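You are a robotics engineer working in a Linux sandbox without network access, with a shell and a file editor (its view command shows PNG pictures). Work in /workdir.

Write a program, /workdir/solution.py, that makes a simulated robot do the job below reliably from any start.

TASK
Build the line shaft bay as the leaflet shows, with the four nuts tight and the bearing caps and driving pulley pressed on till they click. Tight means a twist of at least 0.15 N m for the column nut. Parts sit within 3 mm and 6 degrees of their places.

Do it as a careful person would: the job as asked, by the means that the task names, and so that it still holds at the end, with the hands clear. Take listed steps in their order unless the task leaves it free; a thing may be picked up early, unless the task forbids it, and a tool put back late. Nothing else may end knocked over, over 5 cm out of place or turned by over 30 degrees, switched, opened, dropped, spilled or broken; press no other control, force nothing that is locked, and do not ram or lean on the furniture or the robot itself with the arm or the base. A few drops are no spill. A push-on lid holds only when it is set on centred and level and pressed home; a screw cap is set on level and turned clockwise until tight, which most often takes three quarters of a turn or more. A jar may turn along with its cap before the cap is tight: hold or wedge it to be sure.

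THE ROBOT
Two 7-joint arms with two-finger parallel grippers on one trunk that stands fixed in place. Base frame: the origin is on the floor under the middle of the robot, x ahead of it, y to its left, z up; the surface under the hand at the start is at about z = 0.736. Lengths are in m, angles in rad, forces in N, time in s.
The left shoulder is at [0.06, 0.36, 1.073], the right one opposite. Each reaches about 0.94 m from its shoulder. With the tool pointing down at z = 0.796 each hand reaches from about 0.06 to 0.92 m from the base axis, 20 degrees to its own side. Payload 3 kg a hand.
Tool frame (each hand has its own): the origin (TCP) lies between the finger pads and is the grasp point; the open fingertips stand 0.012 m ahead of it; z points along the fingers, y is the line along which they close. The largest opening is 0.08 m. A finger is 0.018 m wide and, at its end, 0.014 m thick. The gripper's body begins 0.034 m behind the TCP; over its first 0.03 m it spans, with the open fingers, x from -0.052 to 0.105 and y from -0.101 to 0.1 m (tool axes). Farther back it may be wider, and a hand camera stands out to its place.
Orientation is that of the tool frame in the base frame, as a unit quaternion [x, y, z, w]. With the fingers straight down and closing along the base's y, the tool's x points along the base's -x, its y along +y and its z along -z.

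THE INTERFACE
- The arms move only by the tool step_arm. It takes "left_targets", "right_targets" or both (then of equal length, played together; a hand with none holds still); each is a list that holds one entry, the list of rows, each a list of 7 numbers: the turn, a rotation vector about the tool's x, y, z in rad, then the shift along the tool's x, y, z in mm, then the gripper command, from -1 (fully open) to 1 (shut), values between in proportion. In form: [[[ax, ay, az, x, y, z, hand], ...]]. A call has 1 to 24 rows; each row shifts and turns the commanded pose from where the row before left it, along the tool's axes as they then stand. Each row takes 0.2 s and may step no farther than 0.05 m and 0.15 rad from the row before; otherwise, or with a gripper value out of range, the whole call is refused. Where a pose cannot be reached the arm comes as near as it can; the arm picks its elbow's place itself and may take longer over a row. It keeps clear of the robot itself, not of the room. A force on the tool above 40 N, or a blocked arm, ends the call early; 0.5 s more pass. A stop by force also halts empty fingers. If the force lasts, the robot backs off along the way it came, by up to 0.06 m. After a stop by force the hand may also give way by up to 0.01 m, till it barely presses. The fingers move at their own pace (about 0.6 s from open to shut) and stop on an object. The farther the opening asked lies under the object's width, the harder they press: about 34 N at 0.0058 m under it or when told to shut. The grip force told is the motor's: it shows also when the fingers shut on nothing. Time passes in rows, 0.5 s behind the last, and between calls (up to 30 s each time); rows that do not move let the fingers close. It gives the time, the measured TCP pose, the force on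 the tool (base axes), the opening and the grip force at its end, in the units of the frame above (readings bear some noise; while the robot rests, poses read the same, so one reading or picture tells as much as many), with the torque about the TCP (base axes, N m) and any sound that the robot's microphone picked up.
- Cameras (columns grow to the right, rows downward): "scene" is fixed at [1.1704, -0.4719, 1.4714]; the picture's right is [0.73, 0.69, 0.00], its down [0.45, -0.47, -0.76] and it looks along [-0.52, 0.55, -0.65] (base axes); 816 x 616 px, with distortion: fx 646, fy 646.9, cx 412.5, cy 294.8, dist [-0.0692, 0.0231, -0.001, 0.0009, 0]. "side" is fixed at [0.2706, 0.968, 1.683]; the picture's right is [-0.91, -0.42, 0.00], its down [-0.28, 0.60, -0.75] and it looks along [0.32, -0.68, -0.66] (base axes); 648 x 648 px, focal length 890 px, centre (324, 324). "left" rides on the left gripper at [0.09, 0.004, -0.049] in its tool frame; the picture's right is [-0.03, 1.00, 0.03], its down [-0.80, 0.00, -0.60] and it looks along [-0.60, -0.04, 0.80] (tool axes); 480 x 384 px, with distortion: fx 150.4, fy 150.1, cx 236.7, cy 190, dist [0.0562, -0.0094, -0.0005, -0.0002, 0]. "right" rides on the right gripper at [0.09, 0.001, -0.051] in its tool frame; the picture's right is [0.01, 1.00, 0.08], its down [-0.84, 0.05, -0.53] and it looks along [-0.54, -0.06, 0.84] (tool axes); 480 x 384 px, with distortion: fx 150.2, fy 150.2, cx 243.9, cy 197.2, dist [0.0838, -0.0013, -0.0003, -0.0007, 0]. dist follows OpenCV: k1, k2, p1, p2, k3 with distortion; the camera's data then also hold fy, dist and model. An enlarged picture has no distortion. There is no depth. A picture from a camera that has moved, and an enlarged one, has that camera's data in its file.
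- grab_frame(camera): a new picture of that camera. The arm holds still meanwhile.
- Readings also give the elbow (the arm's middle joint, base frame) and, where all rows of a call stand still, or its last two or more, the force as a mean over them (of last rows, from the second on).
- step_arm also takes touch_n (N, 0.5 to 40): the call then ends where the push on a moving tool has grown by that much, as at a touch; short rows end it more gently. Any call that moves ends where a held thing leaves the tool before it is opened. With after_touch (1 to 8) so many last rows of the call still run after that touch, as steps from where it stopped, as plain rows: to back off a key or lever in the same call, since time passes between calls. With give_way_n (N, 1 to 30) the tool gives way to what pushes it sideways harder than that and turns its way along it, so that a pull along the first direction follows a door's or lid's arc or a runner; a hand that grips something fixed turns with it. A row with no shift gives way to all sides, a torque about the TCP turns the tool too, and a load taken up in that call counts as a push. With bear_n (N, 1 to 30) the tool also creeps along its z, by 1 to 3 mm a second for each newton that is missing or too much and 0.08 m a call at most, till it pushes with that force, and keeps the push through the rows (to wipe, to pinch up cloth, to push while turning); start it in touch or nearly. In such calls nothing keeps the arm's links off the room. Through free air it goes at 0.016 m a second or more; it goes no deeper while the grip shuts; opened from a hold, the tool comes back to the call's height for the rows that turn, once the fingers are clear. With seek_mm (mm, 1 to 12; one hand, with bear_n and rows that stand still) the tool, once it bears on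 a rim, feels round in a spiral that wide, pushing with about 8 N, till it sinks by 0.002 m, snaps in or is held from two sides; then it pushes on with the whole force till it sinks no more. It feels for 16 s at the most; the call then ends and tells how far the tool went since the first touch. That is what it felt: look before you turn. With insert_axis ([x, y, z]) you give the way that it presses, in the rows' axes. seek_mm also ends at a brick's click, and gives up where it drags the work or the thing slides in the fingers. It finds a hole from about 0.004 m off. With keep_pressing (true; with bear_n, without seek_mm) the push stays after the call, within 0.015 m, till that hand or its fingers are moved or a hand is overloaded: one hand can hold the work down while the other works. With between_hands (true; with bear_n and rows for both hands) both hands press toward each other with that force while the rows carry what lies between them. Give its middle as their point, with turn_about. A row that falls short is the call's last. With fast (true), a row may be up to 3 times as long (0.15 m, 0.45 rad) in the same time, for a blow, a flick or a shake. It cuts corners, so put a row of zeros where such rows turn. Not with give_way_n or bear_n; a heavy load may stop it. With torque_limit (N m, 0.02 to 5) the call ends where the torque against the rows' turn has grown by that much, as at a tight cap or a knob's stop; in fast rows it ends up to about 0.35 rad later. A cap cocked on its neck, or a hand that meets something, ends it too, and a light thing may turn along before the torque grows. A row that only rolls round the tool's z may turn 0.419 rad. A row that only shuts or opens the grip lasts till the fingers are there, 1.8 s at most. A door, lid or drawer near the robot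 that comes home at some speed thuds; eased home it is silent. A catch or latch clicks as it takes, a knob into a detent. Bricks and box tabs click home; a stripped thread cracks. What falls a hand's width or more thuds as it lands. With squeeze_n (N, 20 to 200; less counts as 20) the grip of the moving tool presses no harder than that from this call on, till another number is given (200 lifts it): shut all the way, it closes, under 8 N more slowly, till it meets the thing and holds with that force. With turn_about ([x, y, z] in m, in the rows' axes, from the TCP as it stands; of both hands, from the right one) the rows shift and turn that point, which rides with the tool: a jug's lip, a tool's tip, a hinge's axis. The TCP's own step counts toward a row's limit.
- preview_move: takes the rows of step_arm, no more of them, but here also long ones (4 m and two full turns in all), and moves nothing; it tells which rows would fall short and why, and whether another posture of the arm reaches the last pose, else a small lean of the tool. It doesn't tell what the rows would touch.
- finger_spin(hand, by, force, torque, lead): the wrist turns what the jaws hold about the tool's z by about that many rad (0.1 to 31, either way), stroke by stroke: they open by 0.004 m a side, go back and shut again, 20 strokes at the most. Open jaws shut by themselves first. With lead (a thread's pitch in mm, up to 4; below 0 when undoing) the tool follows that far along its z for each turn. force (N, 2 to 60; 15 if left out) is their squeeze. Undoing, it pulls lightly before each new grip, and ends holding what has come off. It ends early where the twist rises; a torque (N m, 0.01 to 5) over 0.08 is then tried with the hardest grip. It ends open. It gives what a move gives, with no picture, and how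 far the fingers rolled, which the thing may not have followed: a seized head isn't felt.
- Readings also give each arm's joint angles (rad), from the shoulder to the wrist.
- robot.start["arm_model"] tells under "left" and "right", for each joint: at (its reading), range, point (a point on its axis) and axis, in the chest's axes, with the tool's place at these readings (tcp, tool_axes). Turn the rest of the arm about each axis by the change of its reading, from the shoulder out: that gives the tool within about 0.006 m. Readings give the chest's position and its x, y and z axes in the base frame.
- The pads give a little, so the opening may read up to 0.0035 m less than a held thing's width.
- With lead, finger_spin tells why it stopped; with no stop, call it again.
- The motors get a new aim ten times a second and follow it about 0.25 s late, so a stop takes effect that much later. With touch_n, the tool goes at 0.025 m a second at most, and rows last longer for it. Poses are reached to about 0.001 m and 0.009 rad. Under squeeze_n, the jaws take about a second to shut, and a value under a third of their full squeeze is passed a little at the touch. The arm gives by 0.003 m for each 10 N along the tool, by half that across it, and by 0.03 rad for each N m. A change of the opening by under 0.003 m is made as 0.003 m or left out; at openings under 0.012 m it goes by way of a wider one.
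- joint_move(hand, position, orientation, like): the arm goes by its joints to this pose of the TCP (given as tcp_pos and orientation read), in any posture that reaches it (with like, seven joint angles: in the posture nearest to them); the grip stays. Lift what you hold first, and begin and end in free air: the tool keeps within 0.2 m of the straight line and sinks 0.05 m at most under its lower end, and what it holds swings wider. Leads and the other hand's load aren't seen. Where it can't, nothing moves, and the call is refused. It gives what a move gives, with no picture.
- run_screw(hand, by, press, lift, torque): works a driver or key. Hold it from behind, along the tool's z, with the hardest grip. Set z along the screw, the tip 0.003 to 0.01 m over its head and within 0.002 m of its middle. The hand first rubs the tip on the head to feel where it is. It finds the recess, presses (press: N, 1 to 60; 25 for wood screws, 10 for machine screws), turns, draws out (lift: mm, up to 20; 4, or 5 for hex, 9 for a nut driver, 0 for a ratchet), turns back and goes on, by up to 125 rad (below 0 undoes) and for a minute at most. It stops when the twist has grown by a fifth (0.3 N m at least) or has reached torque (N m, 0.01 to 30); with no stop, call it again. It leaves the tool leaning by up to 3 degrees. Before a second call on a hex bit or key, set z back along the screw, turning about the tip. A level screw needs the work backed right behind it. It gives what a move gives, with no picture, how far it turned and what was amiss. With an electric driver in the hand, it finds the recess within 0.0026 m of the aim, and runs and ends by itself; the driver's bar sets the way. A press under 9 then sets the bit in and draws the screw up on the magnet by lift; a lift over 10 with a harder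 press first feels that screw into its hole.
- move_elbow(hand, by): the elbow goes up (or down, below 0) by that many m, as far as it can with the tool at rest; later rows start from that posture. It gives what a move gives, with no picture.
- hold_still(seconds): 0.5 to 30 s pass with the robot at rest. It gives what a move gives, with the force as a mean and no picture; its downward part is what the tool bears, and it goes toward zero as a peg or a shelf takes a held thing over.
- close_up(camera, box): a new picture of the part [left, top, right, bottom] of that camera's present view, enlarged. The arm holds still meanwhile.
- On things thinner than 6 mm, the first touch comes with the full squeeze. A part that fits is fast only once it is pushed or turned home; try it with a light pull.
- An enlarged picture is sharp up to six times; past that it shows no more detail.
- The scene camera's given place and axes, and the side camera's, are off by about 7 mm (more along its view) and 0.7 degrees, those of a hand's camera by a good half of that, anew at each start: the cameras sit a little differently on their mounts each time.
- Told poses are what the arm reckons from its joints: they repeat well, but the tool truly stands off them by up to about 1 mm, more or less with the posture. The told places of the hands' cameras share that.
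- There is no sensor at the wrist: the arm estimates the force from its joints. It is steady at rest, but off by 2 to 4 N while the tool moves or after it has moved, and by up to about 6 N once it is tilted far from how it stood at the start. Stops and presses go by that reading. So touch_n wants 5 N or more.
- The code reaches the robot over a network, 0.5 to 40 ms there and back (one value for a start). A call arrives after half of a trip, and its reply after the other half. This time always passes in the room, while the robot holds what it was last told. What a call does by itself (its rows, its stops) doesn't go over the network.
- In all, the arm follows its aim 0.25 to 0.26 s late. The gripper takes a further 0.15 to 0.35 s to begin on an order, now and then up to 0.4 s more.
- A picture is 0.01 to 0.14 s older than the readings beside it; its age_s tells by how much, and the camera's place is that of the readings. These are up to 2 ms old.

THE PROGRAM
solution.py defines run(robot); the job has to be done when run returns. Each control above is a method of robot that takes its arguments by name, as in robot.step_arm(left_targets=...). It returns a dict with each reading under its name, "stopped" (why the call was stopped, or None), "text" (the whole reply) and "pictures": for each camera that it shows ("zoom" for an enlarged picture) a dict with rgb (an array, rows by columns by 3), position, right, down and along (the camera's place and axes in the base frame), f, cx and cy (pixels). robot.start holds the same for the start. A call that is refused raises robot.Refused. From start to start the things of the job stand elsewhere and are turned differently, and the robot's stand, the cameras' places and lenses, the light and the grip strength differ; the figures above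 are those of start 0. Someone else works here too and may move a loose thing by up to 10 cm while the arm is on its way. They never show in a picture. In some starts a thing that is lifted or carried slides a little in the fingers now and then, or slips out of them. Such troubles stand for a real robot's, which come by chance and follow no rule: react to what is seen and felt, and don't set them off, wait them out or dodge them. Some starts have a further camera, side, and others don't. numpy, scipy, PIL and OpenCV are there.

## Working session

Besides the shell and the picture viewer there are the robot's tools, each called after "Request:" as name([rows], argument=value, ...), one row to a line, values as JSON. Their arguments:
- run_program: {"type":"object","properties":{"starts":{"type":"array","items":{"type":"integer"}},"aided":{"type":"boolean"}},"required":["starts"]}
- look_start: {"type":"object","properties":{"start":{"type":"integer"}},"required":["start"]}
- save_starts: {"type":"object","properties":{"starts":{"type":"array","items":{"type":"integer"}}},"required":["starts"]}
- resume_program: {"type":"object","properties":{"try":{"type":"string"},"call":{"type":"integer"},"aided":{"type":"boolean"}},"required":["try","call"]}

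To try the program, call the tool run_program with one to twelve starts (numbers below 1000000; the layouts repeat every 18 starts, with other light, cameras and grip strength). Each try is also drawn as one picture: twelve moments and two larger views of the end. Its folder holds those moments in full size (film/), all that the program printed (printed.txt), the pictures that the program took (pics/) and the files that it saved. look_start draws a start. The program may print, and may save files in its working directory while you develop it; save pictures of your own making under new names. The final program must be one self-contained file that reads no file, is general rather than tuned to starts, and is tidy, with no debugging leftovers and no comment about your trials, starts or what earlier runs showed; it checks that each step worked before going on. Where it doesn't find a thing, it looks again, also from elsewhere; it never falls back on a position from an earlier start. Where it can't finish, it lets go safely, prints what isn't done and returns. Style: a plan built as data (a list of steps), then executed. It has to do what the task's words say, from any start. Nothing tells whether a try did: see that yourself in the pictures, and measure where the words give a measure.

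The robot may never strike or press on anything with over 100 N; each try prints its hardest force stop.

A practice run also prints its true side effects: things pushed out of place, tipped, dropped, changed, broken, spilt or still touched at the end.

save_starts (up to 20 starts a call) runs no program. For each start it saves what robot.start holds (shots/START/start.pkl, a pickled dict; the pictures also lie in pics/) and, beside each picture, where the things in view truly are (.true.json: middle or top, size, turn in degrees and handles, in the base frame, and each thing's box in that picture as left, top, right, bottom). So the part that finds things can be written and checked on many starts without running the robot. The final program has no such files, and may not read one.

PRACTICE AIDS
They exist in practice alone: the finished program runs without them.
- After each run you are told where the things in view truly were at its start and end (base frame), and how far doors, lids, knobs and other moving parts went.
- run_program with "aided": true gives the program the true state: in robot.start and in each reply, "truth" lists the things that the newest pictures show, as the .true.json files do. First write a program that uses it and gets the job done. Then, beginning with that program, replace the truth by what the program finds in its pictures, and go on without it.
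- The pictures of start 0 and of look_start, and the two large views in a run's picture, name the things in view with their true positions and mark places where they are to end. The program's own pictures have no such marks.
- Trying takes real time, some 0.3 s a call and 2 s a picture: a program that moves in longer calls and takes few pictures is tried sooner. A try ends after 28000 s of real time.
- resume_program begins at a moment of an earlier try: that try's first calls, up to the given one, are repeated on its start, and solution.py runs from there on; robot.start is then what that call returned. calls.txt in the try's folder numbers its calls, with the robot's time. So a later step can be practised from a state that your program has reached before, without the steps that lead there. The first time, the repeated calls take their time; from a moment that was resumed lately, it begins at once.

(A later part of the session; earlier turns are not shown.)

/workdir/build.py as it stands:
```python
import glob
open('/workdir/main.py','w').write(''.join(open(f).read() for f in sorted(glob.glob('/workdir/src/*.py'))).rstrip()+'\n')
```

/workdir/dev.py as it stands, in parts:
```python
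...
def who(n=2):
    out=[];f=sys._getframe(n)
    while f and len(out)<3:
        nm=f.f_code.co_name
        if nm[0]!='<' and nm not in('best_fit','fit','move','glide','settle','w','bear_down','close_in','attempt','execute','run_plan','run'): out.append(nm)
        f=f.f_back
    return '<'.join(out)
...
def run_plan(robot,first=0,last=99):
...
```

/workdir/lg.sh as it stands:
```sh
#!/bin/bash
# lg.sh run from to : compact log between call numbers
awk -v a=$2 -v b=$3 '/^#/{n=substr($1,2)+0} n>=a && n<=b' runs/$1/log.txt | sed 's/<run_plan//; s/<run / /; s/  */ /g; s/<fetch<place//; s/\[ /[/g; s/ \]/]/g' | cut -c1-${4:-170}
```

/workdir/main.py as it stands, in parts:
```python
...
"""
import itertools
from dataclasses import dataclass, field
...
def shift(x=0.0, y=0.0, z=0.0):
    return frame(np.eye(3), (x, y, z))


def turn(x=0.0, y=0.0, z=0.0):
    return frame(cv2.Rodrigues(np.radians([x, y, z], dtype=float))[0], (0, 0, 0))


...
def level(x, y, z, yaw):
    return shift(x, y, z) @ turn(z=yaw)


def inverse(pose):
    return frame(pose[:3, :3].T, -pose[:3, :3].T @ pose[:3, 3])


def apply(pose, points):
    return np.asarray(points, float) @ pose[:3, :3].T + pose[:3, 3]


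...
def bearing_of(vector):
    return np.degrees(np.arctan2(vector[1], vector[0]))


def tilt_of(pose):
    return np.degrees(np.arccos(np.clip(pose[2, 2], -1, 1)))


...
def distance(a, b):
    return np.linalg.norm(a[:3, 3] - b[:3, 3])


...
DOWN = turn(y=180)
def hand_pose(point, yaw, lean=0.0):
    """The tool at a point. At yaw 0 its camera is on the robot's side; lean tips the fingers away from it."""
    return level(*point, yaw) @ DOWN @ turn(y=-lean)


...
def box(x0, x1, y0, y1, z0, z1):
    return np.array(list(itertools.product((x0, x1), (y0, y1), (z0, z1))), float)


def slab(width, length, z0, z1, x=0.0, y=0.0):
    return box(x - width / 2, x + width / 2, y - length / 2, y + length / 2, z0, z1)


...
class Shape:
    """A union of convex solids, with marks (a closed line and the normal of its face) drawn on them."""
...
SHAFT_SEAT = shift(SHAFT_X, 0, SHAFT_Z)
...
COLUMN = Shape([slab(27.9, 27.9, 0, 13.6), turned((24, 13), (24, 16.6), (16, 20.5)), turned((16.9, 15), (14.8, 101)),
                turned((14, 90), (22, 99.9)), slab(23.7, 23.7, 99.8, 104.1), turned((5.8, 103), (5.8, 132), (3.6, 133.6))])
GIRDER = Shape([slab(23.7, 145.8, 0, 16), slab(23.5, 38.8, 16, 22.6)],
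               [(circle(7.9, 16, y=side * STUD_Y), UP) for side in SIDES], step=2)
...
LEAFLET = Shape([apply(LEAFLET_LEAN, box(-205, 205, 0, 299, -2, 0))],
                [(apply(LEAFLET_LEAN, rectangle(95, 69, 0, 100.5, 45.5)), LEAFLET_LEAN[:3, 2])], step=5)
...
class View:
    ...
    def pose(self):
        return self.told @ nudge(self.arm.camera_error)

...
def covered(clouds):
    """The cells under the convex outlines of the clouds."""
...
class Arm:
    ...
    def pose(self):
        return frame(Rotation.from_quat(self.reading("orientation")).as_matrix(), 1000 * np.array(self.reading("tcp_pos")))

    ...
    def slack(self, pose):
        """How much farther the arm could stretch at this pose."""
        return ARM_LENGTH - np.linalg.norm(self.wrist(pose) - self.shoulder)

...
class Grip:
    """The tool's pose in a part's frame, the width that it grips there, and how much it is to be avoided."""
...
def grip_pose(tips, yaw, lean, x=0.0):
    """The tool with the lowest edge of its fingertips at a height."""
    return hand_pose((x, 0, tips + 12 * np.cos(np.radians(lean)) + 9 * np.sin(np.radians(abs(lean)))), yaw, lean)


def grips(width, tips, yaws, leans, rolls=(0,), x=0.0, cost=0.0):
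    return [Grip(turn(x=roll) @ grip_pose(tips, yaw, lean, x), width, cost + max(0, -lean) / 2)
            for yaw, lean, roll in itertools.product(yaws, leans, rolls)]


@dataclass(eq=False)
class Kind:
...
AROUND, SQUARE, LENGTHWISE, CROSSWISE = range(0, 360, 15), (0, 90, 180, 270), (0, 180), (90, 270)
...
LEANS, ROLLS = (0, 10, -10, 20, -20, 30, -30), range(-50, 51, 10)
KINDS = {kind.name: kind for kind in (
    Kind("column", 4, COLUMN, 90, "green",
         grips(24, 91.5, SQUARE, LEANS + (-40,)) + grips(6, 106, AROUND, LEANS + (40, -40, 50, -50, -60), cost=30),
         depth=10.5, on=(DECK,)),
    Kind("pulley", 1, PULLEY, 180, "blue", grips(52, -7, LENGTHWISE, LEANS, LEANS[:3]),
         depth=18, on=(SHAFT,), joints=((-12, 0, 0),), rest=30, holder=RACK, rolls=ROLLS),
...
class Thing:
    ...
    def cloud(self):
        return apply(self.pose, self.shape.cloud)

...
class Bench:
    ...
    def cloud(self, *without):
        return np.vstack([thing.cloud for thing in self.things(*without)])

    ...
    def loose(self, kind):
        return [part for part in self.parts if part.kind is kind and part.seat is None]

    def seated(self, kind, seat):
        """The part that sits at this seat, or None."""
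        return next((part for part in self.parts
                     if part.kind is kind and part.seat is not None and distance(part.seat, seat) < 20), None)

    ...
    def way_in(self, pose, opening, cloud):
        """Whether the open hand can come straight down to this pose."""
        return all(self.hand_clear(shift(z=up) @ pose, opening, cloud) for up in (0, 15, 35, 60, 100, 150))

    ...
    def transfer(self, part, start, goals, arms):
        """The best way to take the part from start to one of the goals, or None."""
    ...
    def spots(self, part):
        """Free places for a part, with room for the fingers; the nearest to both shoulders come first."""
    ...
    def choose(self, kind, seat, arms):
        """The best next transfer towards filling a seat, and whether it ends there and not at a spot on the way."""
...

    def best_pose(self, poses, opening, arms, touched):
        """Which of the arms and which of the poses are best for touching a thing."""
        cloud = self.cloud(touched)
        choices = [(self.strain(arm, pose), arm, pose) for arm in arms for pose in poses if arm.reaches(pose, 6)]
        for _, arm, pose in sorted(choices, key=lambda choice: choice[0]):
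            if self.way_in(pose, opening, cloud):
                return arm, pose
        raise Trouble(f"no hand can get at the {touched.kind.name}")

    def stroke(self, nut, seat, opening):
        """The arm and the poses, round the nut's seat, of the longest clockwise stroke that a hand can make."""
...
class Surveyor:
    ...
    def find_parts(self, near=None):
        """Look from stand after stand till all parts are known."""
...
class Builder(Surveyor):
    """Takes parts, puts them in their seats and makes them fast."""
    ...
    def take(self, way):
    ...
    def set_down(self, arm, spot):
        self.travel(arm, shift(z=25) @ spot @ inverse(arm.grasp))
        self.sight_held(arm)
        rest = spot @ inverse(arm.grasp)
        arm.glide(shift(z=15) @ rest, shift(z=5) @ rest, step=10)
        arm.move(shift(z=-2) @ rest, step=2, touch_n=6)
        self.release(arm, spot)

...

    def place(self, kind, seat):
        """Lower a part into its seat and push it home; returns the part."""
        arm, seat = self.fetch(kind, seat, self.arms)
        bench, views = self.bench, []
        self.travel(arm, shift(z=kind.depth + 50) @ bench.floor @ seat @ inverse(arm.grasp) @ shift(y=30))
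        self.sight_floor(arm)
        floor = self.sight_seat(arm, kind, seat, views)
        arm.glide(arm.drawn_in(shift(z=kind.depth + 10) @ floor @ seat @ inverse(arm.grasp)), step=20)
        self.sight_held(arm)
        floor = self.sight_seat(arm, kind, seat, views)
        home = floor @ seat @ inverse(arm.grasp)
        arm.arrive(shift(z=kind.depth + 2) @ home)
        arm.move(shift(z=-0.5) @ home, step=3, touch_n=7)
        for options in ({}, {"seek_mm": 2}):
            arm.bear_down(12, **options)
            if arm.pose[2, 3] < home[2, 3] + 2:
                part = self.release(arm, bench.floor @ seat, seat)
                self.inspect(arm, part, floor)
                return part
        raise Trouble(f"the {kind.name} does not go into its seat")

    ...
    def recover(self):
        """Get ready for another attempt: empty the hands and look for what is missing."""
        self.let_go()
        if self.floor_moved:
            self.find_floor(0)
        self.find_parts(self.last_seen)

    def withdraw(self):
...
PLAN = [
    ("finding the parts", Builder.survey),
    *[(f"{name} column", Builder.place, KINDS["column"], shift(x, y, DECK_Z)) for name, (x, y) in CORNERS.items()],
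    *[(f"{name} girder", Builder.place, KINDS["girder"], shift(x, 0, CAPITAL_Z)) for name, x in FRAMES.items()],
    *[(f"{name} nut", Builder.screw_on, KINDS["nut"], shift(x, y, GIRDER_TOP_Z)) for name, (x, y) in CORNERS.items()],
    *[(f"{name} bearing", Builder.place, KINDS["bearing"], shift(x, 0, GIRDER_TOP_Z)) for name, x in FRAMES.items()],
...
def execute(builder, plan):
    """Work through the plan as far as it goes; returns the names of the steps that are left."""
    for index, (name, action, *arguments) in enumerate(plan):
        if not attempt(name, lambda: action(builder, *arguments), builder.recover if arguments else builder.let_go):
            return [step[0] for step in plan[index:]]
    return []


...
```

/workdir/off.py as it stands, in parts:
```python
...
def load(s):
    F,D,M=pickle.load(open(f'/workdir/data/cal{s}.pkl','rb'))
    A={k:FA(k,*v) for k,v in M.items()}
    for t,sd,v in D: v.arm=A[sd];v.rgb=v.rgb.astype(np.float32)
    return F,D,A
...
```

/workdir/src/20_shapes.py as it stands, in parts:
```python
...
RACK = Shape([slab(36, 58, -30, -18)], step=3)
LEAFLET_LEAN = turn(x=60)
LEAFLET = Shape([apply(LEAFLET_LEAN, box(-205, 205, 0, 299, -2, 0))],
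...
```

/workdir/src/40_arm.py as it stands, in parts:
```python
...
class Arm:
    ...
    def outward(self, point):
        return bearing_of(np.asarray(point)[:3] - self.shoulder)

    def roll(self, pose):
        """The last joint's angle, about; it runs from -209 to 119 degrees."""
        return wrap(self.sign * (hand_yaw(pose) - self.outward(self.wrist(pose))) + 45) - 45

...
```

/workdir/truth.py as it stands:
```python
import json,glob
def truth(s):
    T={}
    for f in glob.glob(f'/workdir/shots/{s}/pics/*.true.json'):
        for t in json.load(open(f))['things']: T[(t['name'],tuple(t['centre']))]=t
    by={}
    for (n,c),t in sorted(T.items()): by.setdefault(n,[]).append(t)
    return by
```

```bash
cd /workdir && cat > t12.py <<'E'
import pickle,time,sys
from main import *
from truth import truth
np.set_printoptions(precision=0,suppress=True,linewidth=200)
class R: pass
PUL={0:(672,-166),1:(546,-286),2:(631,-82),3:(610,-415),4:(620,-230),5:(566,-295),6:(626,-243),7:(514,-418),8:(630,-110),9:(600,-300),10:(622,-402),11:(628,-335),12:(640,-140),13:(570,-341),14:(596,-321),15:(538,-358),16:(562,-336),17:(600,-374)}
def mk(s):
    r=R();r.start=pickle.load(open(f'shots/{s}/start.pkl','rb'))
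    B=Builder(r);b=B.bench
    T=truth(s);f=T['bay floor'][0];z=f['foot_top_z'][0]*1000
    F=level(f['centre'][0]*1000,f['centre'][1]*1000,z,f['yaw'])
    if F[0,1]<0: F=F@turn(z=180)
    b.floor,b.table=F,z
    for n,k in (('bay column','column'),('bay girder','girder'),('column nut','nut'),('shaft bearing','bearing'),('line shaft','shaft'),('bearing cap','cap')):
        for t in T[n]:
            K=KINDS[k];b.parts.append(Thing(K.shape,level(t['centre'][0]*1000,t['centre'][1]*1000,z+K.rest,t['yaw']+90*(k=='shaft')),K))
    K=KINDS['pulley'];b.parts.append(Thing(K.shape,level(*PUL[s%18],z+30,-90),K))
    b.fixtures.append(Thing(LEAFLET,F@shift(-50,180,0)))
    b.top=covered([np.vstack([b.cloud(),apply(F,[(-400,-270,0),(400,-270,0)])])])
    return B
if __name__=='__main__':
  for s in map(int,sys.argv[1:]) if sys.argv[1:] else range(18):
    B=mk(s);b=B.bench;F=b.floor;t0=time.time();out=[]
    for name,act,K,seat in PLAN[1:]:
        k=K.name
        if not b.loose(K): out.append(k[:3]+':absent');continue
        for _ in range(3):
            try: w,d=b.choose(K,shift(25*(k=='pulley'))@seat,b.arms[k=='pulley':])
            except Trouble: out.append(k[:3]+':NONE');p=b.loose(K)[0];p.seat=seat;p.pose=F@seat;break
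            out.append(f"{k[:1] if d else '>'}:{w.arm.side[0]}{w.cost:.0f}"+('*' if w.grip.width==6 else ''))
            p=w.part;p.pose=w.goal
            if d: p.seat=inverse(F)@w.goal;break
        try:
            if k=='nut':
                a,st=b.stroke(p,shift(*p.pose[:3,3]),33);out.append(f"[{a.side[0]}{7.5*(len(st)-1):.0f}/{tilt_of(st[0]@DOWN):.0f}]")
            if k=='cap':
                top=shift(*apply(p.pose,(0,0,24)));a,q=b.best_pose([top @ hand_pose((0, 0, 0), yaw, lean) @ shift(z=-12) for yaw in AROUND for lean in (0, 10, 20)],0,b.arms,p);out.append(f"[{tilt_of(q@DOWN):.0f}]")
            if k=='pulley':
                p.pose=F@seat;out.append(f"slack{w.arm.slack(F@shift(-25)@p.seat@w.grip.pose):.0f}")
                for a,th,end in ((b.arms[0],b.seated(KINDS['shaft'],SHAFT_SEAT),SHAFT_SEAT@shift(-105)),(b.arms[1],p,seat@shift(11.5)@turn(z=180))):
                    a,q=b.best_pose([F@ end @ turn(x=roll) @ hand_pose((0, 0, 0), 0, lean) @ shift(9, 0, -9) for roll in ROLLS for lean in (0, 15, 30)],0,[a],th);out.append(f"[{tilt_of(q@DOWN):.0f},{a.slack(q):.0f}]")
        except Trouble as e: out.append('!!'+str(e))
    print(s,' '.join(out),round(time.time()-t0),flush=True)
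E
(python t12.py 0 1 2 3 4 5 6 7 8 > /tmp/a.txt &  python t12.py 9 10 11 12 13 14 15 16 17 > /tmp/b.txt; wait); cat /tmp/a.txt /tmp/b.txt
```

```text
0 c:l13 c:l22 c:r39 col:NONE g:l2 g:l9 n:l10 [l150/10] n:r16 [r105/10] n:l0 [l300/0] nut:NONE [r300/0] b:l4 b:l11 s:r13 c:l4 [0] c:l11 [0] p:r4 slack55 [0,60] [0,66] 18
1 c:r50 c:r23 c:l22 c:l64 >:l2 g:r32 >:l2 g:r3 n:r51 [r68/40] n:r10 [r300/0] n:r4 [r300/0] n:r1 [r300/0] b:r28 b:r2 s:r7 c:r49 [20] >:l12 c:r4 [0] p:r4 slack79 [30,30] [0,88] 8
2 c:l2 c:l35 c:r89* c:r103* g:l2 g:l15 n:l0 [l300/0] n:l29 [l68/30] n:l2 [l300/0] n:r11 [l300/0] b:l4 b:l23 s:r31 c:l3 [0] c:l22 [10] p:r19 slack41 [0,95] [30,47] 7
3 c:r33 c:r3 c:l30 c:l35 g:l37 >:l3 g:r3 n:r23 [r68/30] n:r1 [r300/0] n:r0 [r300/0] n:r1 [r300/0] b:r20 >:l3 b:r4 s:r5 c:r17 [10] >:l7 c:r4 [0] p:r5 slack92 [20,47] [0,99] 5
4 c:l14 c:r32 c:l23 c:r101* g:l4 >:l3 g:r13 n:l10 [l150/10] n:r37 [r68/30] n:l2 [l300/0] n:r11 [r300/0] b:l4 >:l5 b:r28 s:r13 c:l2 [0] >:l5 c:r35 [10] p:r10 slack46 [0,63] [10,48] 7
5 c:r12 c:r2 c:r3 c:r56 >:l2 g:r3 >:l2 g:r3 n:r10 [r158/10] n:r0 [r300/0] n:r11 [r300/0] n:r12 [r300/0] b:r3 >:l15 b:r5 s:r5 c:r3 [0] c:r4 [0] p:r5 slack109 [30,30] [0,112] 6
6 c:l14 c:r12 c:l24 c:r66* g:l3 >:l3 g:r3 n:l10 [l135/10] n:r10 [r300/0] n:r0 [l300/0] n:r1 [r300/0] b:l4 >:l17 b:r5 s:r4 c:l4 [0] c:r8 [0] p:r5 slack77 [0,57] [0,80] 6
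7 c:r2 c:r22 c:r24 >:l99* c:r2 >:l11 g:r3 >:l26 g:r3 n:r0 [r300/0] n:r0 [r300/0] n:r0 [r300/0] n:r11 [r300/0] b:r2 b:r13 s:r4 c:r3 [0] c:r13 [0] p:r5 slack178 [56,35] [0,185] 7
8 c:l3 c:l23 c:r61* c:r79* g:l3 g:l12 n:l0 [l300/0] n:l20 [l68/20] n:l0 [l300/0] n:r12 [l300/0] b:l4 b:l14 s:r25 c:l4 [0] c:l15 [10] p:r14 slack46 [0,96] [18,36] 6
9 c:l13 c:r6 c:l24 c:r32 g:l3 >:l2 g:r3 n:l10 [l300/0] n:r5 [r300/0] n:l11 [l300/0] n:r12 [r300/0] b:l4 >:l5 b:r5 s:r5 c:l4 [0] c:r40 [0] p:r5 slack84 [0,73] [0,85] 7
10 c:r12 >:l9 c:r3 c:r55 c:l56* g:l3 >:l3 g:r3 n:r10 [r142/10] n:r0 [r300/0] n:r0 [r300/0] n:r2 [r300/0] b:l14 >:l23 b:r5 s:r4 c:r3 [0] >:l5 c:r5 [0] p:r5 slack109 [0,42] [0,113] 7
11 c:r12 c:r12 c:l26 c:l32 g:l3 >:l12 g:r2 n:r10 [r165/10] n:r10 [r300/0] n:l0 [r300/0] n:r1 [r300/0] b:l4 b:r18 s:r5 c:l2 [0] >:l6 c:r5 [0] p:r6 slack71 [0,60] [0,69] 6
12 c:l16 c:l30 >:r35 c:l2 c:r100* g:l1 g:l13 n:l15 [l105/10] n:l26 [l68/30] n:l0 [l300/0] >:r1 n:l0 [l300/0] b:l5 b:l22 s:r34 c:l5 [0] c:l38 [10] p:r13 slack32 [0,47] [18,41] 8
13 c:r12 c:r22 c:l2 c:l94* g:l13 >:l2 g:r3 n:r10 [r300/0] n:r0 [r300/0] n:r0 [r300/0] n:r1 [r300/0] b:r10 >:l38 b:r5 s:r6 c:r3 [0] c:r19 [0] p:r6 slack85 [0,29] [0,84] 6
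14 c:r22 c:r22 c:l75* c:l88* g:l23 >:l3 g:r3 n:r15 [r105/10] n:r0 [r300/0] n:l0 [r300/0] n:r2 [r300/0] b:r3 b:r3 s:r3 c:l36 [0] >:l7 c:r4 [0] p:r5 slack104 [10,33] [0,109] 7
15 c:r12 c:r7 c:l12 c:l72* g:l13 g:l45 n:r10 [r300/0] n:r0 [r300/0] n:l0 [r300/0] n:r2 [r300/0] b:l24 bea:NONE s:r3 c:l25 [0] c:r40 [0] p:r4 slack170 [10,51] [0,180] 9
16 c:r13 c:r23 c:l22 c:l25 g:l2 >:l3 g:r3 n:r10 [r300/0] n:r1 [r300/0] n:l1 [r300/0] n:r2 [r300/0] b:r2 b:r19 s:r3 c:l3 [0] >:l4 c:r4 [0] p:r5 slack134 [0,52] [0,139] 6
17 c:r3 c:r22 c:l16 c:r107* g:l14 >:l2 g:r2 n:r0 [r300/0] n:r1 [r300/0] n:l0 [r300/0] n:r11 [r300/0] b:r4 b:r28 s:r5 c:r2 [0] c:r5 [0] p:r5 slack144 [10,54] [0,146] 7
```

```bash
cd /workdir && cat > t16.py <<'E'
from t12 import *
np.set_printoptions(precision=1)
B=mk(0);b=B.bench;L,R_=b.arms
p=[p for p in b.parts if p.kind.name=='column' and p.pose[0,3]>940][0]
print(p.pose[:3,3],bearing_of(p.pose[:3,0]),R_.shoulder,R_.outward(p.pose[:3,3]))
for lean in (40,50,60,70,80,90,-40,-50,-60,-70,-80,-90):
    o=[]
    for w,tips,yaws in ((24,91.5,SQUARE),(6,106,AROUND)):
        best=max(((R_.slack(p.pose@grip_pose(tips,y,lean)),y) for y in yaws));q=p.pose@grip_pose(tips,best[1],lean)
        o.append((w,round(best[0]),best[1],round(R_.roll(q)),b.way_in(q,w+14,b.cloud(p,*[x for x in b.parts if x.kind.name=='column']))))
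    print(lean,o)
print([ (x.kind.name,x.pose[:2,3]) for x in b.parts if distance(x.pose,p.pose)<300])
print([ (x.kind.name,x.pose[:2,3]) for x in b.parts if x.kind.name=='nut'])
B=mk(15);b=B.bench
print([ (x.kind.name,x.pose[:2,3],round(bearing_of(x.pose[:3,0]))) for x in b.parts],b.floor)
E
python t16.py
```

```text
[ 948. -145.  736.] -110.0 [  60.2 -360.  1073. ] 13.613325475599092
40 [(24, -19, 90, 37, True), (6, -3, 120, 4, True)]
50 [(24, -9, 90, 37, True), (6, 5, 120, 4, True)]
60 [(24, -4, 90, 37, True), (6, 5, 105, 19, True)]
70 [(24, -2, 90, 37, True), (6, 5, 150, -27, True)]
80 [(24, -3, 90, 37, False), (6, 4, 150, -27, True)]
90 [(24, -7, 90, 38, False), (6, 4, 105, 19, False)]
-40 [(24, -19, 270, -143, True), (6, -3, 300, -176, True)]
-50 [(24, -9, 270, -143, True), (6, 5, 300, -176, True)]
-60 [(24, -4, 270, -143, True), (6, 5, 285, -161, True)]
-70 [(24, -2, 270, -143, True), (6, 5, 330, -207, True)]
-80 [(24, -3, 270, -143, False), (6, 4, 330, -207, True)]
-90 [(24, -7, 270, -142, False), (6, 4, 285, -161, False)]
[('column', array([881., -91.])), ('column', array([ 948., -145.])), ('nut', array([692., -99.])), ('shaft', array([ 778., -219.])), ('pulley', array([ 672., -166.]))]
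[('nut', array([560.,  60.])), ('nut', array([619., -16.])), ('nut', array([624.,  53.])), ('nut', array([692., -99.]))]
[('column', array([812.,  88.]), -62), ('column', array([ 819., -327.]), -88), ('column', array([ 840., -404.]), -113), ('column', array([907., 127.]), -136), ('girder', array([670., 295.]), -145), ('girder', array([776., 180.]), -82), ('nut', array([557., -91.]), -82), ('nut', array([582., -57.]), -73), ('nut', array([ 612., -282.]), -118), ('nut', array([686.,  75.]), -117), ('bearing', array([764.,  58.]), -81), ('bearing', array([824.,   8.]), -109), ('shaft', array([ 669., -456.]), -119), ('cap', array([612.,  -1.]), -103), ('cap', array([637.,  44.]), -76), ('pulley', array([ 538., -358.]), -90)] [[  -0.3    0.9    0.   717. ]
 [  -0.9   -0.3    0.  -124. ]
 [   0.     0.     1.   743. ]
 [   0.     0.     0.     1. ]]
```

```bash
cd /workdir && cat > ed.py <<'E'
def sub(f,a,b,n=1):
    import glob
    f=glob.glob(f'/workdir/src/{f}*')[0] if f[0].isdigit() else f
    s=open(f).read(); assert a in s,(f,a); open(f,'w').write(s.replace(a,b) if n==0 else s.replace(a,b,n))
def between(f,a,b,new):
    import glob
    f=glob.glob(f'/workdir/src/{f}*')[0] if f[0].isdigit() else f
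    s=open(f).read();i=s.index(a);j=s.index(b,i+1) if b else len(s);open(f,'w').write(s[:i]+new+s[j:])
E
python - <<'E'
from ed import *
sub('20','LEAFLET_LEAN =','BUILT_BAY = Shape([slab(184, 156, 20, 165), box(-97, 122, -22, 22, 145, 190)], step=4)\nLEAFLET_LEAN =')
between('50','def grips(','@dataclass(eq=False)','''def grips(width, tips, yaws, leans, rolls=(0,), x=0.0, back=0.0, cost=0.0):
    return [Grip(turn(x=roll) @ grip_pose(tips, yaw, lean, x) @ shift(z=-back), width, cost + max(0, -lean) / 2)
            for yaw, lean, roll in itertools.product(yaws, leans, rolls)]


''')
sub('50','''grips(24, 91.5, SQUARE, LEANS + (-40,)) + grips(6, 106, AROUND, LEANS + (40, -40, 50, -50, -60), cost=30),''','''grips(24, 91.5, SQUARE, LEANS + (-40,))
         + grips(6, 104, AROUND, LEANS + (40, -40, 50, -50, -60), back=6, cost=30),''')
sub('50','''    def best_pose(''','''    def rescue(self):
        """A transfer that moves aside a small part which the built frames would shut in, or None."""
        later = copy.copy(self)
        later.parts = [part for part in self.parts if part.shape not in (COLUMN, GIRDER)]
        later.fixtures = self.fixtures + [Thing(BUILT_BAY, self.floor)]
        for part in later.parts:
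            if not part.kind.holder and not later.transfer(part, part.pose, [part.pose], self.arms):
                for spot in self.spots(part):
                    way = (later.transfer(part, spot, [spot], self.arms)
                           and self.transfer(part, part.pose, [spot @ same for same in part.kind.symmetries], self.arms))
                    if way:
                        return way
                print('stuck', part.kind.name, part.pose[:2, 3])
        return None

    def best_pose(''')
sub('10','import itertools','import copy\nimport itertools')
sub('70','''    def place(self''','''    def make_room(self):
        """Move the parts aside that lie too close to where the frames will stand."""
        for way in itertools.islice(iter(self.bench.rescue, None), len(self.bench.parts)):
            self.take(way)
            self.set_down(way.arm, way.goal)

    def place(self''')
sub('80','''Builder.survey),
''','''Builder.survey),
    ("making room", Builder.make_room),
''')
sub('t12.py','''    for name,act,K,seat in PLAN[1:]:''','''    for w in iter(b.rescue,None): out.append(f"RESCUE {w.part.kind.name}{w.part.pose[:2,3]}->{w.goal[:2,3]}");w.part.pose=w.goal
    for name,act,K,seat in PLAN[2:]:''')
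E
python build.py; (python t12.py 0 1 2 3 4 5 6 7 8 > /tmp/a.txt &  python t12.py 9 10 11 12 13 14 15 16 17 > /tmp/b.txt; wait); cat /tmp/a.txt /tmp/b.txt | sed 's/ \[[lr0-9][^ ]*\]//g'
```

```text
0 RESCUE nut[692. -99.]->[476.   0.] c:l13 c:l22 c:r39 c:r102* g:l2 g:l9 n:l10 n:r16 n:l0 n:r11 b:l4 b:l11 s:r13 c:l4 c:l11 p:r4 slack55 9
1 c:r50 c:r23 c:l22 c:l64 >:l2 g:r32 >:l2 g:r3 n:r51 n:r10 n:r4 n:r1 b:r28 b:r2 s:r7 c:r49 >:l12 c:r4 p:r4 slack79 8
2 c:l2 c:l35 c:r84* c:r98* g:l2 g:l15 n:l0 n:l29 n:l2 n:r11 b:l4 b:l23 s:r31 c:l3 c:l22 p:r19 slack41 7
3 c:r33 c:r3 c:l30 c:l35 g:l37 >:l3 g:r3 n:r23 n:r1 n:r0 n:r1 b:r20 >:l3 b:r4 s:r5 c:r17 >:l7 c:r4 p:r5 slack92 5
4 c:l14 c:r32 c:l23 c:r96* g:l4 >:l3 g:r13 n:l10 n:r37 n:l2 n:r11 b:l4 >:l5 b:r28 s:r13 c:l2 >:l5 c:r35 p:r10 slack46 7
5 c:r12 c:r2 c:r3 c:r56 >:l2 g:r3 >:l2 g:r3 n:r10 n:r0 n:r11 n:r12 b:r3 >:l15 b:r5 s:r5 c:r3 c:r4 p:r5 slack109 7
6 c:l14 c:r12 c:l24 c:r63* g:l3 >:l3 g:r3 n:l10 n:r10 n:r0 n:r1 b:l4 >:l17 b:r5 s:r4 c:l4 c:r8 p:r5 slack77 6
7 c:r2 c:r22 c:r24 >:l93* c:r2 >:l11 g:r3 >:l26 g:r3 n:r0 n:r0 n:r0 n:r11 b:r2 b:r13 s:r4 c:r3 c:r13 p:r5 slack178 7
8 c:l3 c:l23 c:r61* c:r74* g:l3 g:l12 n:l0 n:l20 n:l0 n:r12 b:l4 b:l14 s:r25 c:l4 c:l15 p:r14 slack46 7
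9 c:l13 c:r6 c:l24 c:r32 g:l3 >:l2 g:r3 n:l10 n:r5 n:l11 n:r12 b:l4 >:l5 b:r5 s:r5 c:l4 c:r40 p:r5 slack84 8
10 c:r12 >:l9 c:r3 c:l52* c:r54 g:l3 >:l3 g:r3 n:r10 n:r0 n:r0 n:r2 b:l14 >:l23 b:r5 s:r4 c:r3 >:l5 c:r5 p:r5 slack109 7
11 c:r12 c:r12 c:l26 c:l32 g:l3 >:l12 g:r2 n:r10 n:r10 n:l0 n:r1 b:l4 b:r18 s:r5 c:l2 >:l6 c:r5 p:r6 slack71 6
12 RESCUE nut[754. -31.]->[524.   0.] c:l16 c:l30 >:r35 c:l2 c:r94* g:l1 g:l13 n:l15 n:l26 n:l0 n:l0 b:l5 b:l22 s:r34 c:l5 c:l38 p:r13 slack32 7
13 c:r12 c:r22 c:l2 c:l90* g:l13 >:l2 g:r3 n:r10 n:r0 n:r0 n:r1 b:r10 >:l38 b:r5 s:r6 c:r3 c:r19 p:r6 slack85 7
14 c:r22 c:r22 c:l72* c:l83* g:l23 >:l3 g:r3 n:r15 n:r0 n:l0 n:r2 b:r3 b:r3 s:r3 c:l36 >:l7 c:r4 p:r5 slack104 7
stuck bearing [824.   8.]
15 c:r12 c:r7 c:l12 c:l71* g:l13 g:l45 n:r10 n:r0 n:l0 n:r2 b:l24 bea:NONE s:r3 c:l25 c:r40 p:r4 slack170 12
16 c:r13 c:r23 c:l22 c:l25 g:l2 >:l3 g:r3 n:r10 n:r1 n:l1 n:r2 b:r2 b:r19 s:r3 c:l3 >:l4 c:r4 p:r5 slack134 7
17 c:r3 c:r22 c:l16 c:r93* g:l14 >:l2 g:r2 n:r0 n:r1 n:l0 n:r11 b:r4 b:r28 s:r5 c:r2 c:r5 p:r5 slack144 8
```

```bash
cd /workdir && python - <<'E'
from ed import *
between('50','    def rescue(','    def best_pose(','''    def can_take(self, part, pose):
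        return self.transfer(part, pose, [pose], self.arms) is not None

    def rescue(self):
        """A transfer that moves aside a small part which the frames would shut in, or what is in its way; or None."""
        later = copy.copy(self)
        later.parts = [part for part in self.parts if part.shape not in (COLUMN, GIRDER)]
        later.fixtures = self.fixtures + [Thing(BUILT_BAY, self.floor)]
        for stranded in (part for part in later.parts if not later.can_take(part, part.pose)):
            for part in sorted(self.parts, key=lambda part: distance(part.pose, stranded.pose)):
                in_the_way = part.shape is COLUMN and distance(part.pose, stranded.pose) < 150
                if (part is stranded or in_the_way) and not part.kind.holder and self.can_take(part, part.pose):
                    for spot in self.spots(part):
                        way = self.transfer(part, part.pose, [spot @ same for same in part.kind.symmetries], self.arms)
                        if way and later.can_take(part, spot):
                            return way
        return None

''')
sub('80','builder.recover if arguments else builder.let_go','builder.recover')
sub('70','''        self.find_parts(self.last_seen)
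''','''        if self.bench.parts:
            self.find_parts(self.last_seen)
''')
E
python build.py; python t12.py 15 0 | sed 's/ \[[lr0-9][^ ]*\]//g'
cat > solution.py <<'E'
import sys
sys.path.insert(0,'/workdir')
from dev import *
def run(robot): run_plan(robot)
E
```

```text
15 RESCUE column[812.  88.]->[496.   0.] RESCUE bearing[824.   8.]->[480. -60.] RESCUE nut[582. -57.]->[520.  60.] c:r12 c:r7 c:r2 c:l71* g:l13 g:l45 n:r10 n:r0 n:l0 n:r2 b:r2 >:l3 b:r4 s:r3 c:l25 c:r40 p:r4 slack170 11
0 RESCUE nut[692. -99.]->[476.   0.] c:l13 c:l22 c:r39 c:r102* g:l2 g:l9 n:l10 n:r16 n:l0 n:r11 b:l4 b:l11 s:r13 c:l4 c:l11 p:r4 slack55 9
```

```bash
cd /workdir && cat > t16.py <<'E'
from t12 import *
B=mk(15);b=B.bench
for i in range(3):
    later = copy.copy(b)
    later.parts = [part for part in b.parts if part.shape not in (COLUMN, GIRDER)]
    later.fixtures = b.fixtures + [Thing(BUILT_BAY, b.floor)]
    for p in later.parts:
        if not later.can_take(p,p.pose): print(i,p.kind.name,p.pose[:2,3],b.can_take(p,p.pose),[(s[:2,3],later.can_take(p,s),bool(b.transfer(p,p.pose,[s@q for q in p.kind.symmetries],b.arms))) for s in b.spots(p)[:4]])
    w=b.rescue();w.part.pose=w.goal
E
python t16.py
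```

```text
0 bearing [824.   8.] False [(array([492.,   0.]), True, False), (array([496.,   0.]), True, False), (array([496.,   0.]), True, False), (array([496.,   0.]), True, False)]
1 bearing [824.   8.] True [(array([472., -60.]), True, False), (array([476., -60.]), True, False), (array([476., -60.]), True, False), (array([476., -60.]), True, False)]
2 nut [582. -57.] True [(array([520.,  60.]), True, True), (array([ 460., -120.]), True, True), (array([548.,   0.]), True, False), (array([552.,  36.]), True, True)]
```

Request:
run_program(starts=[0,2,7,9])

```text
start 0: the program ran to its end; ended at 1436 s after 996 calls; force stops 0; side effects: none; picture: runs/020_start0/film.png
truly, at the start (base frame, m): bay floor middle [0.762, 0.062, 0.751], turned -100.0 degrees; bay column middle [0.836, 0.271, 0.803], turned -100.0 degrees; bay column middle [0.782, 0.262, 0.803], turned -70.0 degrees; bay column middle [0.881, -0.091, 0.803], turned -92.0 degrees; bay column middle [0.948, -0.145, 0.803], turned -110.0 degrees; bay girder middle [0.559, 0.366, 0.747], turned -62.0 degrees; shaft bearing middle [0.718, 0.281, 0.75], turned -74.0 degrees; bay girder middle [0.73, 0.429, 0.747], turned -83.0 degrees; shaft bearing middle [0.789, 0.357, 0.75], turned -91.0 degrees; line shaft middle [0.778, -0.219, 0.769], turned 177.0 degrees; column nut middle [0.624, 0.053, 0.744], turned -99.0 degrees; column nut middle [0.56, 0.06, 0.744], turned -108.0 degrees; column nut middle [0.619, -0.016, 0.744], turned -107.0 degrees; column nut middle [0.692, -0.099, 0.744], turned -88.0 degrees; bearing cap middle [0.623, 0.279, 0.748], turned -67.0 degrees; bearing cap middle [0.564, 0.32, 0.748], turned -56.0 degrees
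truly, at the end (base frame, m): bay floor middle [0.762, 0.062, 0.751], turned -100.0 degrees; bay column middle [0.803, -0.022, 0.823], turned -101.0 degrees; bay column middle [0.83, 0.126, 0.823], turned -101.0 degrees; bay column middle [0.722, 0.145, 0.823], turned -12.0 degrees; bay column middle [0.695, -0.002, 0.823], turned -102.0 degrees; bay girder middle [0.749, -0.012, 0.872], turned 81.0 degrees; shaft bearing middle [0.777, 0.135, 0.892], turned -101.0 degrees; bay girder middle [0.776, 0.135, 0.872], turned -99.0 degrees; shaft bearing middle [0.748, -0.012, 0.892], turned -100.0 degrees; line shaft middle [0.782, -0.222, 0.769], turned 176.0 degrees; column nut middle [0.83, 0.126, 0.885], turned -106.0 degrees; column nut middle [0.722, 0.145, 0.886], turned -122.0 degrees; column nut middle [0.695, -0.002, 0.885], turned -105.0 degrees; column nut middle [0.803, -0.022, 0.885], turned 171.0 degrees; bearing cap middle [0.623, 0.279, 0.748], turned -67.0 degrees; bearing cap middle [0.564, 0.32, 0.748], turned -56.0 degrees
467 far right nut: the nut is not where it was
795 line shaft: the bay floor is not where it was
842 line shaft: the bay floor is not where it was
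887 line shaft: the bay floor is not where it was
936 line shaft: the bay floor is not where it was
983 line shaft: the bay floor is not where it was
983 FAILED 14
calls 996 real 1121

start 2: the program ran to its end; ended at 1758 s after 1215 calls; force stops 0; side effects: none; picture: runs/020_start2/film.png
truly, at the start (base frame, m): bay floor middle [0.79, 0.14, 0.751], turned -73.0 degrees; bay column middle [0.73, 0.358, 0.803], turned -37.0 degrees; bay column middle [0.842, 0.407, 0.803], turned -58.0 degrees; bay column middle [0.882, 0.002, 0.803], turned -105.0 degrees; bay column middle [0.93, -0.096, 0.803], turned -65.0 degrees; bay girder middle [0.602, 0.428, 0.747], turned -97.0 degrees; shaft bearing middle [0.663, 0.36, 0.751], turned -80.0 degrees; bay girder middle [0.586, 0.562, 0.747], turned -77.0 degrees; shaft bearing middle [0.513, 0.34, 0.751], turned 85.0 degrees; line shaft middle [0.826, -0.127, 0.769], turned -175.0 degrees; column nut middle [0.624, 0.146, 0.744], turned -66.0 degrees; column nut middle [0.622, 0.235, 0.744], turned -77.0 degrees; column nut middle [0.614, 0.01, 0.744], turned -94.0 degrees; column nut middle [0.682, 0.033, 0.744], turned -36.0 degrees; bearing cap middle [0.588, 0.345, 0.748], turned -65.0 degrees; bearing cap middle [0.713, 0.457, 0.748], turned 138.0 degrees
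truly, at the end (base frame, m): bay floor middle [0.79, 0.14, 0.751], turned -73.0 degrees; bay column middle [0.82, 0.228, 0.823], turned -74.0 degrees; bay column middle [0.865, 0.085, 0.823], turned 17.0 degrees; bay column middle [0.715, 0.195, 0.823], turned -74.0 degrees; bay column middle [0.761, 0.052, 0.823], turned -74.0 degrees; bay girder middle [0.769, 0.211, 0.872], turned -72.0 degrees; shaft bearing middle [0.769, 0.211, 0.892], turned -73.0 degrees; bay girder middle [0.814, 0.069, 0.872], turned -72.0 degrees; shaft bearing middle [0.814, 0.069, 0.892], turned 108.0 degrees; line shaft middle [0.796, 0.127, 0.894], turned -163.0 degrees; column nut middle [0.715, 0.195, 0.885], turned -118.0 degrees; column nut middle [0.82, 0.228, 0.885], turned -91.0 degrees; column nut middle [0.865, 0.085, 0.885], turned -102.0 degrees; column nut middle [0.761, 0.052, 0.885], turned -80.0 degrees; bearing cap middle [0.814, 0.069, 0.912], turned -72.0 degrees; bearing cap middle [0.769, 0.211, 0.912], turned 107.0 degrees
659 near left nut: the nut does not come tight
703 near left nut: the nut does not come tight
1021 driving pulley: the seat of the pulley is not to be seen
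1066 driving pulley: the seat of the pulley is not to be seen
1111 driving pulley: the seat of the pulley is not to be seen
1155 driving pulley: the seat of the pulley is not to be seen
1200 driving pulley: the seat of the pulley is not to be seen
1200 FAILED 17
calls 1215 real 1470

start 7: the program ran to its end; ended at 998 s after 861 calls; force stops 0; side effects: none; picture: runs/020_start7/film.png
truly, at the start (base frame, m): bay floor middle [0.733, -0.265, 0.749], turned -114.0 degrees; bay column middle [0.842, -0.059, 0.801], turned -87.0 degrees; bay column middle [0.91, 0.048, 0.801], turned -74.0 degrees; bay column middle [0.798, -0.475, 0.801], turned -92.0 degrees; bay column middle [0.868, -0.503, 0.801], turned -84.0 degrees; bay girder middle [0.785, 0.088, 0.746], turned -101.0 degrees; shaft bearing middle [0.697, -0.046, 0.749], turned -129.0 degrees; bay girder middle [0.875, 0.215, 0.746], turned -96.0 degrees; shaft bearing middle [0.762, -0.022, 0.749], turned -113.0 degrees; line shaft middle [0.629, -0.583, 0.767], turned 155.0 degrees; column nut middle [0.567, -0.143, 0.742], turned -116.0 degrees; column nut middle [0.588, -0.089, 0.742], turned -92.0 degrees; column nut middle [0.551, -0.186, 0.742], turned -119.0 degrees; column nut middle [0.578, -0.282, 0.742], turned -75.0 degrees; bearing cap middle [0.724, 0.042, 0.746], turned -81.0 degrees; bearing cap middle [0.662, 0.014, 0.746], turned -74.0 degrees
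truly, at the end (base frame, m): bay floor middle [0.733, -0.265, 0.749], turned -114.0 degrees; bay column middle [0.713, -0.174, 0.821], turned -23.0 degrees; bay column middle [0.916, 0.139, 0.751], turned -90.0 degrees; bay column middle [0.814, -0.218, 0.821], turned -24.0 degrees; bay column middle [0.754, -0.356, 0.821], turned -114.0 degrees; bay girder middle [0.785, 0.088, 0.746], turned -101.0 degrees; shaft bearing middle [0.697, -0.046, 0.749], turned -129.0 degrees; bay girder middle [0.875, 0.215, 0.746], turned -96.0 degrees; shaft bearing middle [0.762, -0.022, 0.749], turned -113.0 degrees; line shaft middle [0.629, -0.583, 0.767], turned 155.0 degrees; column nut middle [0.567, -0.143, 0.742], turned -116.0 degrees; column nut middle [0.588, -0.089, 0.742], turned -92.0 degrees; column nut middle [0.551, -0.186, 0.742], turned -119.0 degrees; column nut middle [0.578, -0.282, 0.742], turned -75.0 degrees; bearing cap middle [0.724, 0.042, 0.746], turned -81.0 degrees; bearing cap middle [0.662, 0.014, 0.746], turned -74.0 degrees
236 near right column: the column slipped out of the fingers
240 near right column: the column is not where it was
453 near right column: a column is not to be seen
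661 near right column: a column is not to be seen
859 near right column: a column is not to be seen
859 FAILED 5
calls 861 real 521

start 9: the program ran to its end; ended at 1194 s after 971 calls; force stops 0; side effects: none; picture: runs/020_start9/film.png
truly, at the start (base frame, m): bay floor middle [0.738, -0.06, 0.748], turned -80.0 degrees; bay column middle [0.819, 0.11, 0.799], turned -87.0 degrees; bay column middle [0.807, 0.188, 0.799], turned -65.0 degrees; bay column middle [0.798, -0.269, 0.799], turned -58.0 degrees; bay column middle [0.919, -0.358, 0.799], turned -84.0 degrees; bay girder middle [0.74, 0.282, 0.744], turned -102.0 degrees; shaft bearing middle [0.737, 0.154, 0.747], turned 68.0 degrees; bay girder middle [0.771, 0.384, 0.744], turned -79.0 degrees; shaft bearing middle [0.702, 0.244, 0.747], turned -101.0 degrees; line shaft middle [0.703, -0.392, 0.765], turned -171.0 degrees; column nut middle [0.594, -0.001, 0.741], turned -86.0 degrees; column nut middle [0.593, 0.049, 0.741], turned -94.0 degrees; column nut middle [0.627, -0.22, 0.741], turned -67.0 degrees; column nut middle [0.562, -0.188, 0.741], turned -66.0 degrees; bearing cap middle [0.691, 0.113, 0.744], turned 79.0 degrees; bearing cap middle [0.624, 0.084, 0.744], turned -127.0 degrees
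truly, at the end (base frame, m): bay floor middle [0.738, -0.06, 0.748], turned -80.0 degrees; bay column middle [0.671, 0.004, 0.819], turned -81.0 degrees; bay column middle [0.779, 0.023, 0.819], turned -81.0 degrees; bay column middle [0.805, -0.125, 0.819], turned -82.0 degrees; bay column middle [0.697, -0.144, 0.819], turned -82.0 degrees; bay girder middle [0.726, 0.013, 0.869], turned -80.0 degrees; shaft bearing middle [0.75, -0.134, 0.888], turned -80.0 degrees; bay girder middle [0.75, -0.134, 0.869], turned -79.0 degrees; shaft bearing middle [0.773, 0.107, 0.741], turned 40.0 degrees; line shaft middle [0.742, -0.072, 0.89], turned -170.0 degrees; column nut middle [0.697, -0.144, 0.881], turned -98.0 degrees; column nut middle [0.779, 0.023, 0.881], turned -122.0 degrees; column nut middle [0.805, -0.125, 0.886], turned 168.0 degrees; column nut middle [0.671, 0.004, 0.882], turned -39.0 degrees; bearing cap middle [0.792, 0.101, 0.741], turned 87.0 degrees; bearing cap middle [0.75, -0.134, 0.908], turned -80.0 degrees
462 far left nut: the nut does not come tight
862 right cap: the cap is 2.9 mm off its seat
880 right cap: the seat of the cap is not to be seen
909 right cap: the seat of the cap is not to be seen
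934 right cap: the seat of the cap is not to be seen
960 right cap: the seat of the cap is not to be seen
960 FAILED 16
calls 971 real 947
```

```bash
cd /workdir && cat > tw.py <<'E'
import re,sys
for r in sys.argv[1:]:
    prev=None;out=[]
    for l in open(f'runs/{r}/log.txt'):
        if l.startswith('====='):
            if out: print(' '.join(out))
            out=[]
        if l.startswith('!!') and out: out.append('!!')
        m=re.match(r'#(\d+) .* (\w) screw_on  p.* M(\S+) g(\S+)/(\d+)',l)
        if m:
            n,M,g=int(m[1]),float(m[3]),float(m[4])
            if prev and prev[0]==n-1 and prev[2]<26:
                if not out: out.append(f'{r} #{n} {m[2]} F{prev[3]}:')
                out.append(f'{prev[1]*100:.0f}/{(prev[1]-M)*100:.0f}')
            prev=(n,M,g,m[5])
E
python tw.py 020_start0 020_start2 020_start9
```

```text
(no output)
```

```bash
cd /workdir && ./lg.sh 020_start7 222 241
```

```text
#222 t242 step l go<travel<take p[907.8 49.6 1044.2] F[-1.1 0.4 0.1] M-0.02 g79.7/0 
#223 t244 step l go<travel<take p[906.9 49.9 937.3] F[-0.9 0.2 0.4] M-0.27 g79.7/0 
#224 t245 step l take p[907.3 50. 937.7] F[-1.8 0.9 -0.6] M-0.32 g28.2/0 
#225 t246 hold l look<sight<take p[907.3 50. 937.6] F[-1.9 1.1 -0.7] M-0.35 g28.2/0 
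 fit84 sight<take<fetch COLUMN met 0.74 len 388 x [-0.72 0.19 0.39 0. 0. 0.03]
 fit85 sight<take<fetch COLUMN met 0.75 len 388 x [-0.72 0.19 0.4 0. 0. -3.76]
 fit86 sight<take<fetch COLUMN met 0.76 len 388 x [-0.71 0.18 0.39 0. 0. 3.82]
#227 t248 step l take p[907.6 47.8 893.8] F[-2.2 0.3 0.] M-0.10 g28.2/0 
#228 t248 hold l look<sight<take p[907.5 47.7 893.8] F[-2. 0.7 -0.1] M-0.12 g28.2/0 
 fit87 sight<take<fetch COLUMN met 0.73 len 776 x [-0.17 -0.02 0.28 0. 0. 0.22]
#230 t250 step l arrive<take<fetch p[906.4 48.5 859.2] F[-0.9 0. 0.] M-0.08 g28.2/0 
#231 t251 step l take p[906.2 48.4 857.8] F[-0.4 -0.9 0.2] M-0.02 g5.0/30 
#232 t252 step l take p[906.6 48.6 883.2] F[-2.8 0.5 -1.5] M-0.16 g5.0/30 
#233 t253 hold l sight_held<take<fetch p[906.7 48.6 883.4] F[-2.8 1. -0.8] M-0.23 g5.0/30 
 fit88 sight_held<take<fetch COLUMN met 0.75 len 536 x [-0.34 -0.03 -0.01 -0.08 -0.16 -0.11]
#236 t254 step l go<travel<set_down p[906.8 48.3 899.1] F[-2.5 0.5 -0.7] M-0.03 g0.0/22 stopped in row 1 (left hand): the held thing left the tool; the commanded pose is 
!! near right column: the column slipped out of the fingers
#237 t256 step l let_go<recover<_run_code p[907. 48.3 938.6] F[-1.6 1.2 0.4] M-0.23 g8.1/0 
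#238 t258 step l take p[907.1 48.3 938.7] F[-1.6 1.4 0.5] M-0.22 g27.9/0 
#239 t259 hold l look<sight<take p[907.1 48.3 938.7] F[-1.6 1.3 0.5] M-0.21 g27.9/0 
 fit89 sight<take<fetch COLUMN met 0.13 len 388 x [0.08 0.35 0.06 0. 0. -0.65]
 fit90 sight<take<fetch COLUMN met 0.12 len 389 x [0.03 0.52 0.07 0. 0. -3.38]
 fit91 sight<take<fetch COLUMN met 0.13 len 389 x [0.08 0.38 0.11 0. 0. 2.26]
!! near right column: the column is not where it was
#241 t262 step l let_go<recover<_run_code p[906.1 48.5 979.3] F[-1.3 0.4 0.] M-0.14 g36.0/0 
```

```bash
cd /workdir && sed -i "s/screw_on  p/screw_on\\\\S*  p/" tw.py && sed -i "s/'run_plan','run'/'run_plan','run','_run_code','_run_module_code','run_path','main'/" dev.py && sed -i 's/s\/<run_plan\/\/;/s\/<_run[a-z_<]*\/\/;/' lg.sh && python tw.py 020_start0 020_start2 020_start9
```

```text
020_start0 #415 l F34: -17/0 -7/-1 -14/-4 -34/-8 -27/-2 -32/-1 -19/10 -19/-10 -12/1 -29/-4 -29/-10 -24/-7 -19/-20 -37/1 18/35
020_start0 #518 r F34: 14/3 -4/-14 3/5 5/10 8/-13 14/3 8/11 11/5 10/-1 5/-1 6/-3 -10/-3 7/2 -1/4 -3/-1 1/-4 3/2 8/-1 10/14 55/31
020_start0 #621 l F34: -36/-15 -22/-1 -15/-7 -32/-17 -41/-28 -15/18
020_start0 #685 r F34: -3/0 11/3 -3/0 12/13 17/3 10/-13 12/16 20/18
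020_start2 #395 l F28: -3/0 -1/2 -1/5 -1/-1 0/-2 2/8 -3/5 21/18
020_start2 #463 l F29: -15/1 -12/-2 -29/-4 -17/2 -19/1 -34/-11 -20/-9 -26/9 -14/9 -32/-9 -26/2 -26/3 -13/12 -11/3 -34/-9 -22/0 -40/-9 -32/-1 -24/1 -19/2 -24/0 -28/1 -19/7 -22/0 -16/-3 -17/-2 -17/-1 -28/4 -33/-10 -18/6 -28/-3 -20/11 -17/15 -4/11 -9/15 -11/12 -27/7 -15/12 -6/11 -12/1 6/27
020_start2 #628 l F28: -5/1 6/0 0/-1 -5/1 -1/1 -5/-9 0/6 7/-2 -10/4 4/9 -1/4 !! -3/5 -5/5 -1/2 8/14 9/5 1/5 -2/7 0/7 10/12 -2/0 -4/6 !! 4/11 12/12 10/12 0/10 23/15 6/13 11/9 10/16 9/18
020_start2 #783 l F28: 6/5 -6/-1 -6/7 -15/-10 -17/-1 -7/-1 -11/-9 20/17 20/21
020_start9 #431 l F43: 5/-1 5/4 6/7 -5/-8 -3/-2 -2/-2 8/11 6/9 -9/2 -1/-2 -5/-1 !! -6/-3 3/10 7/5 2/19
020_start9 #530 r F43: 13/-1 23/23
020_start9 #581 l F43: -11/-11 5/4 2/-3 -3/-11 0/-3 21/21
020_start9 #643 r F43: 7/12 11/3 19/-1 9/-6 18/-1 22/-7 19/3 39/27
```

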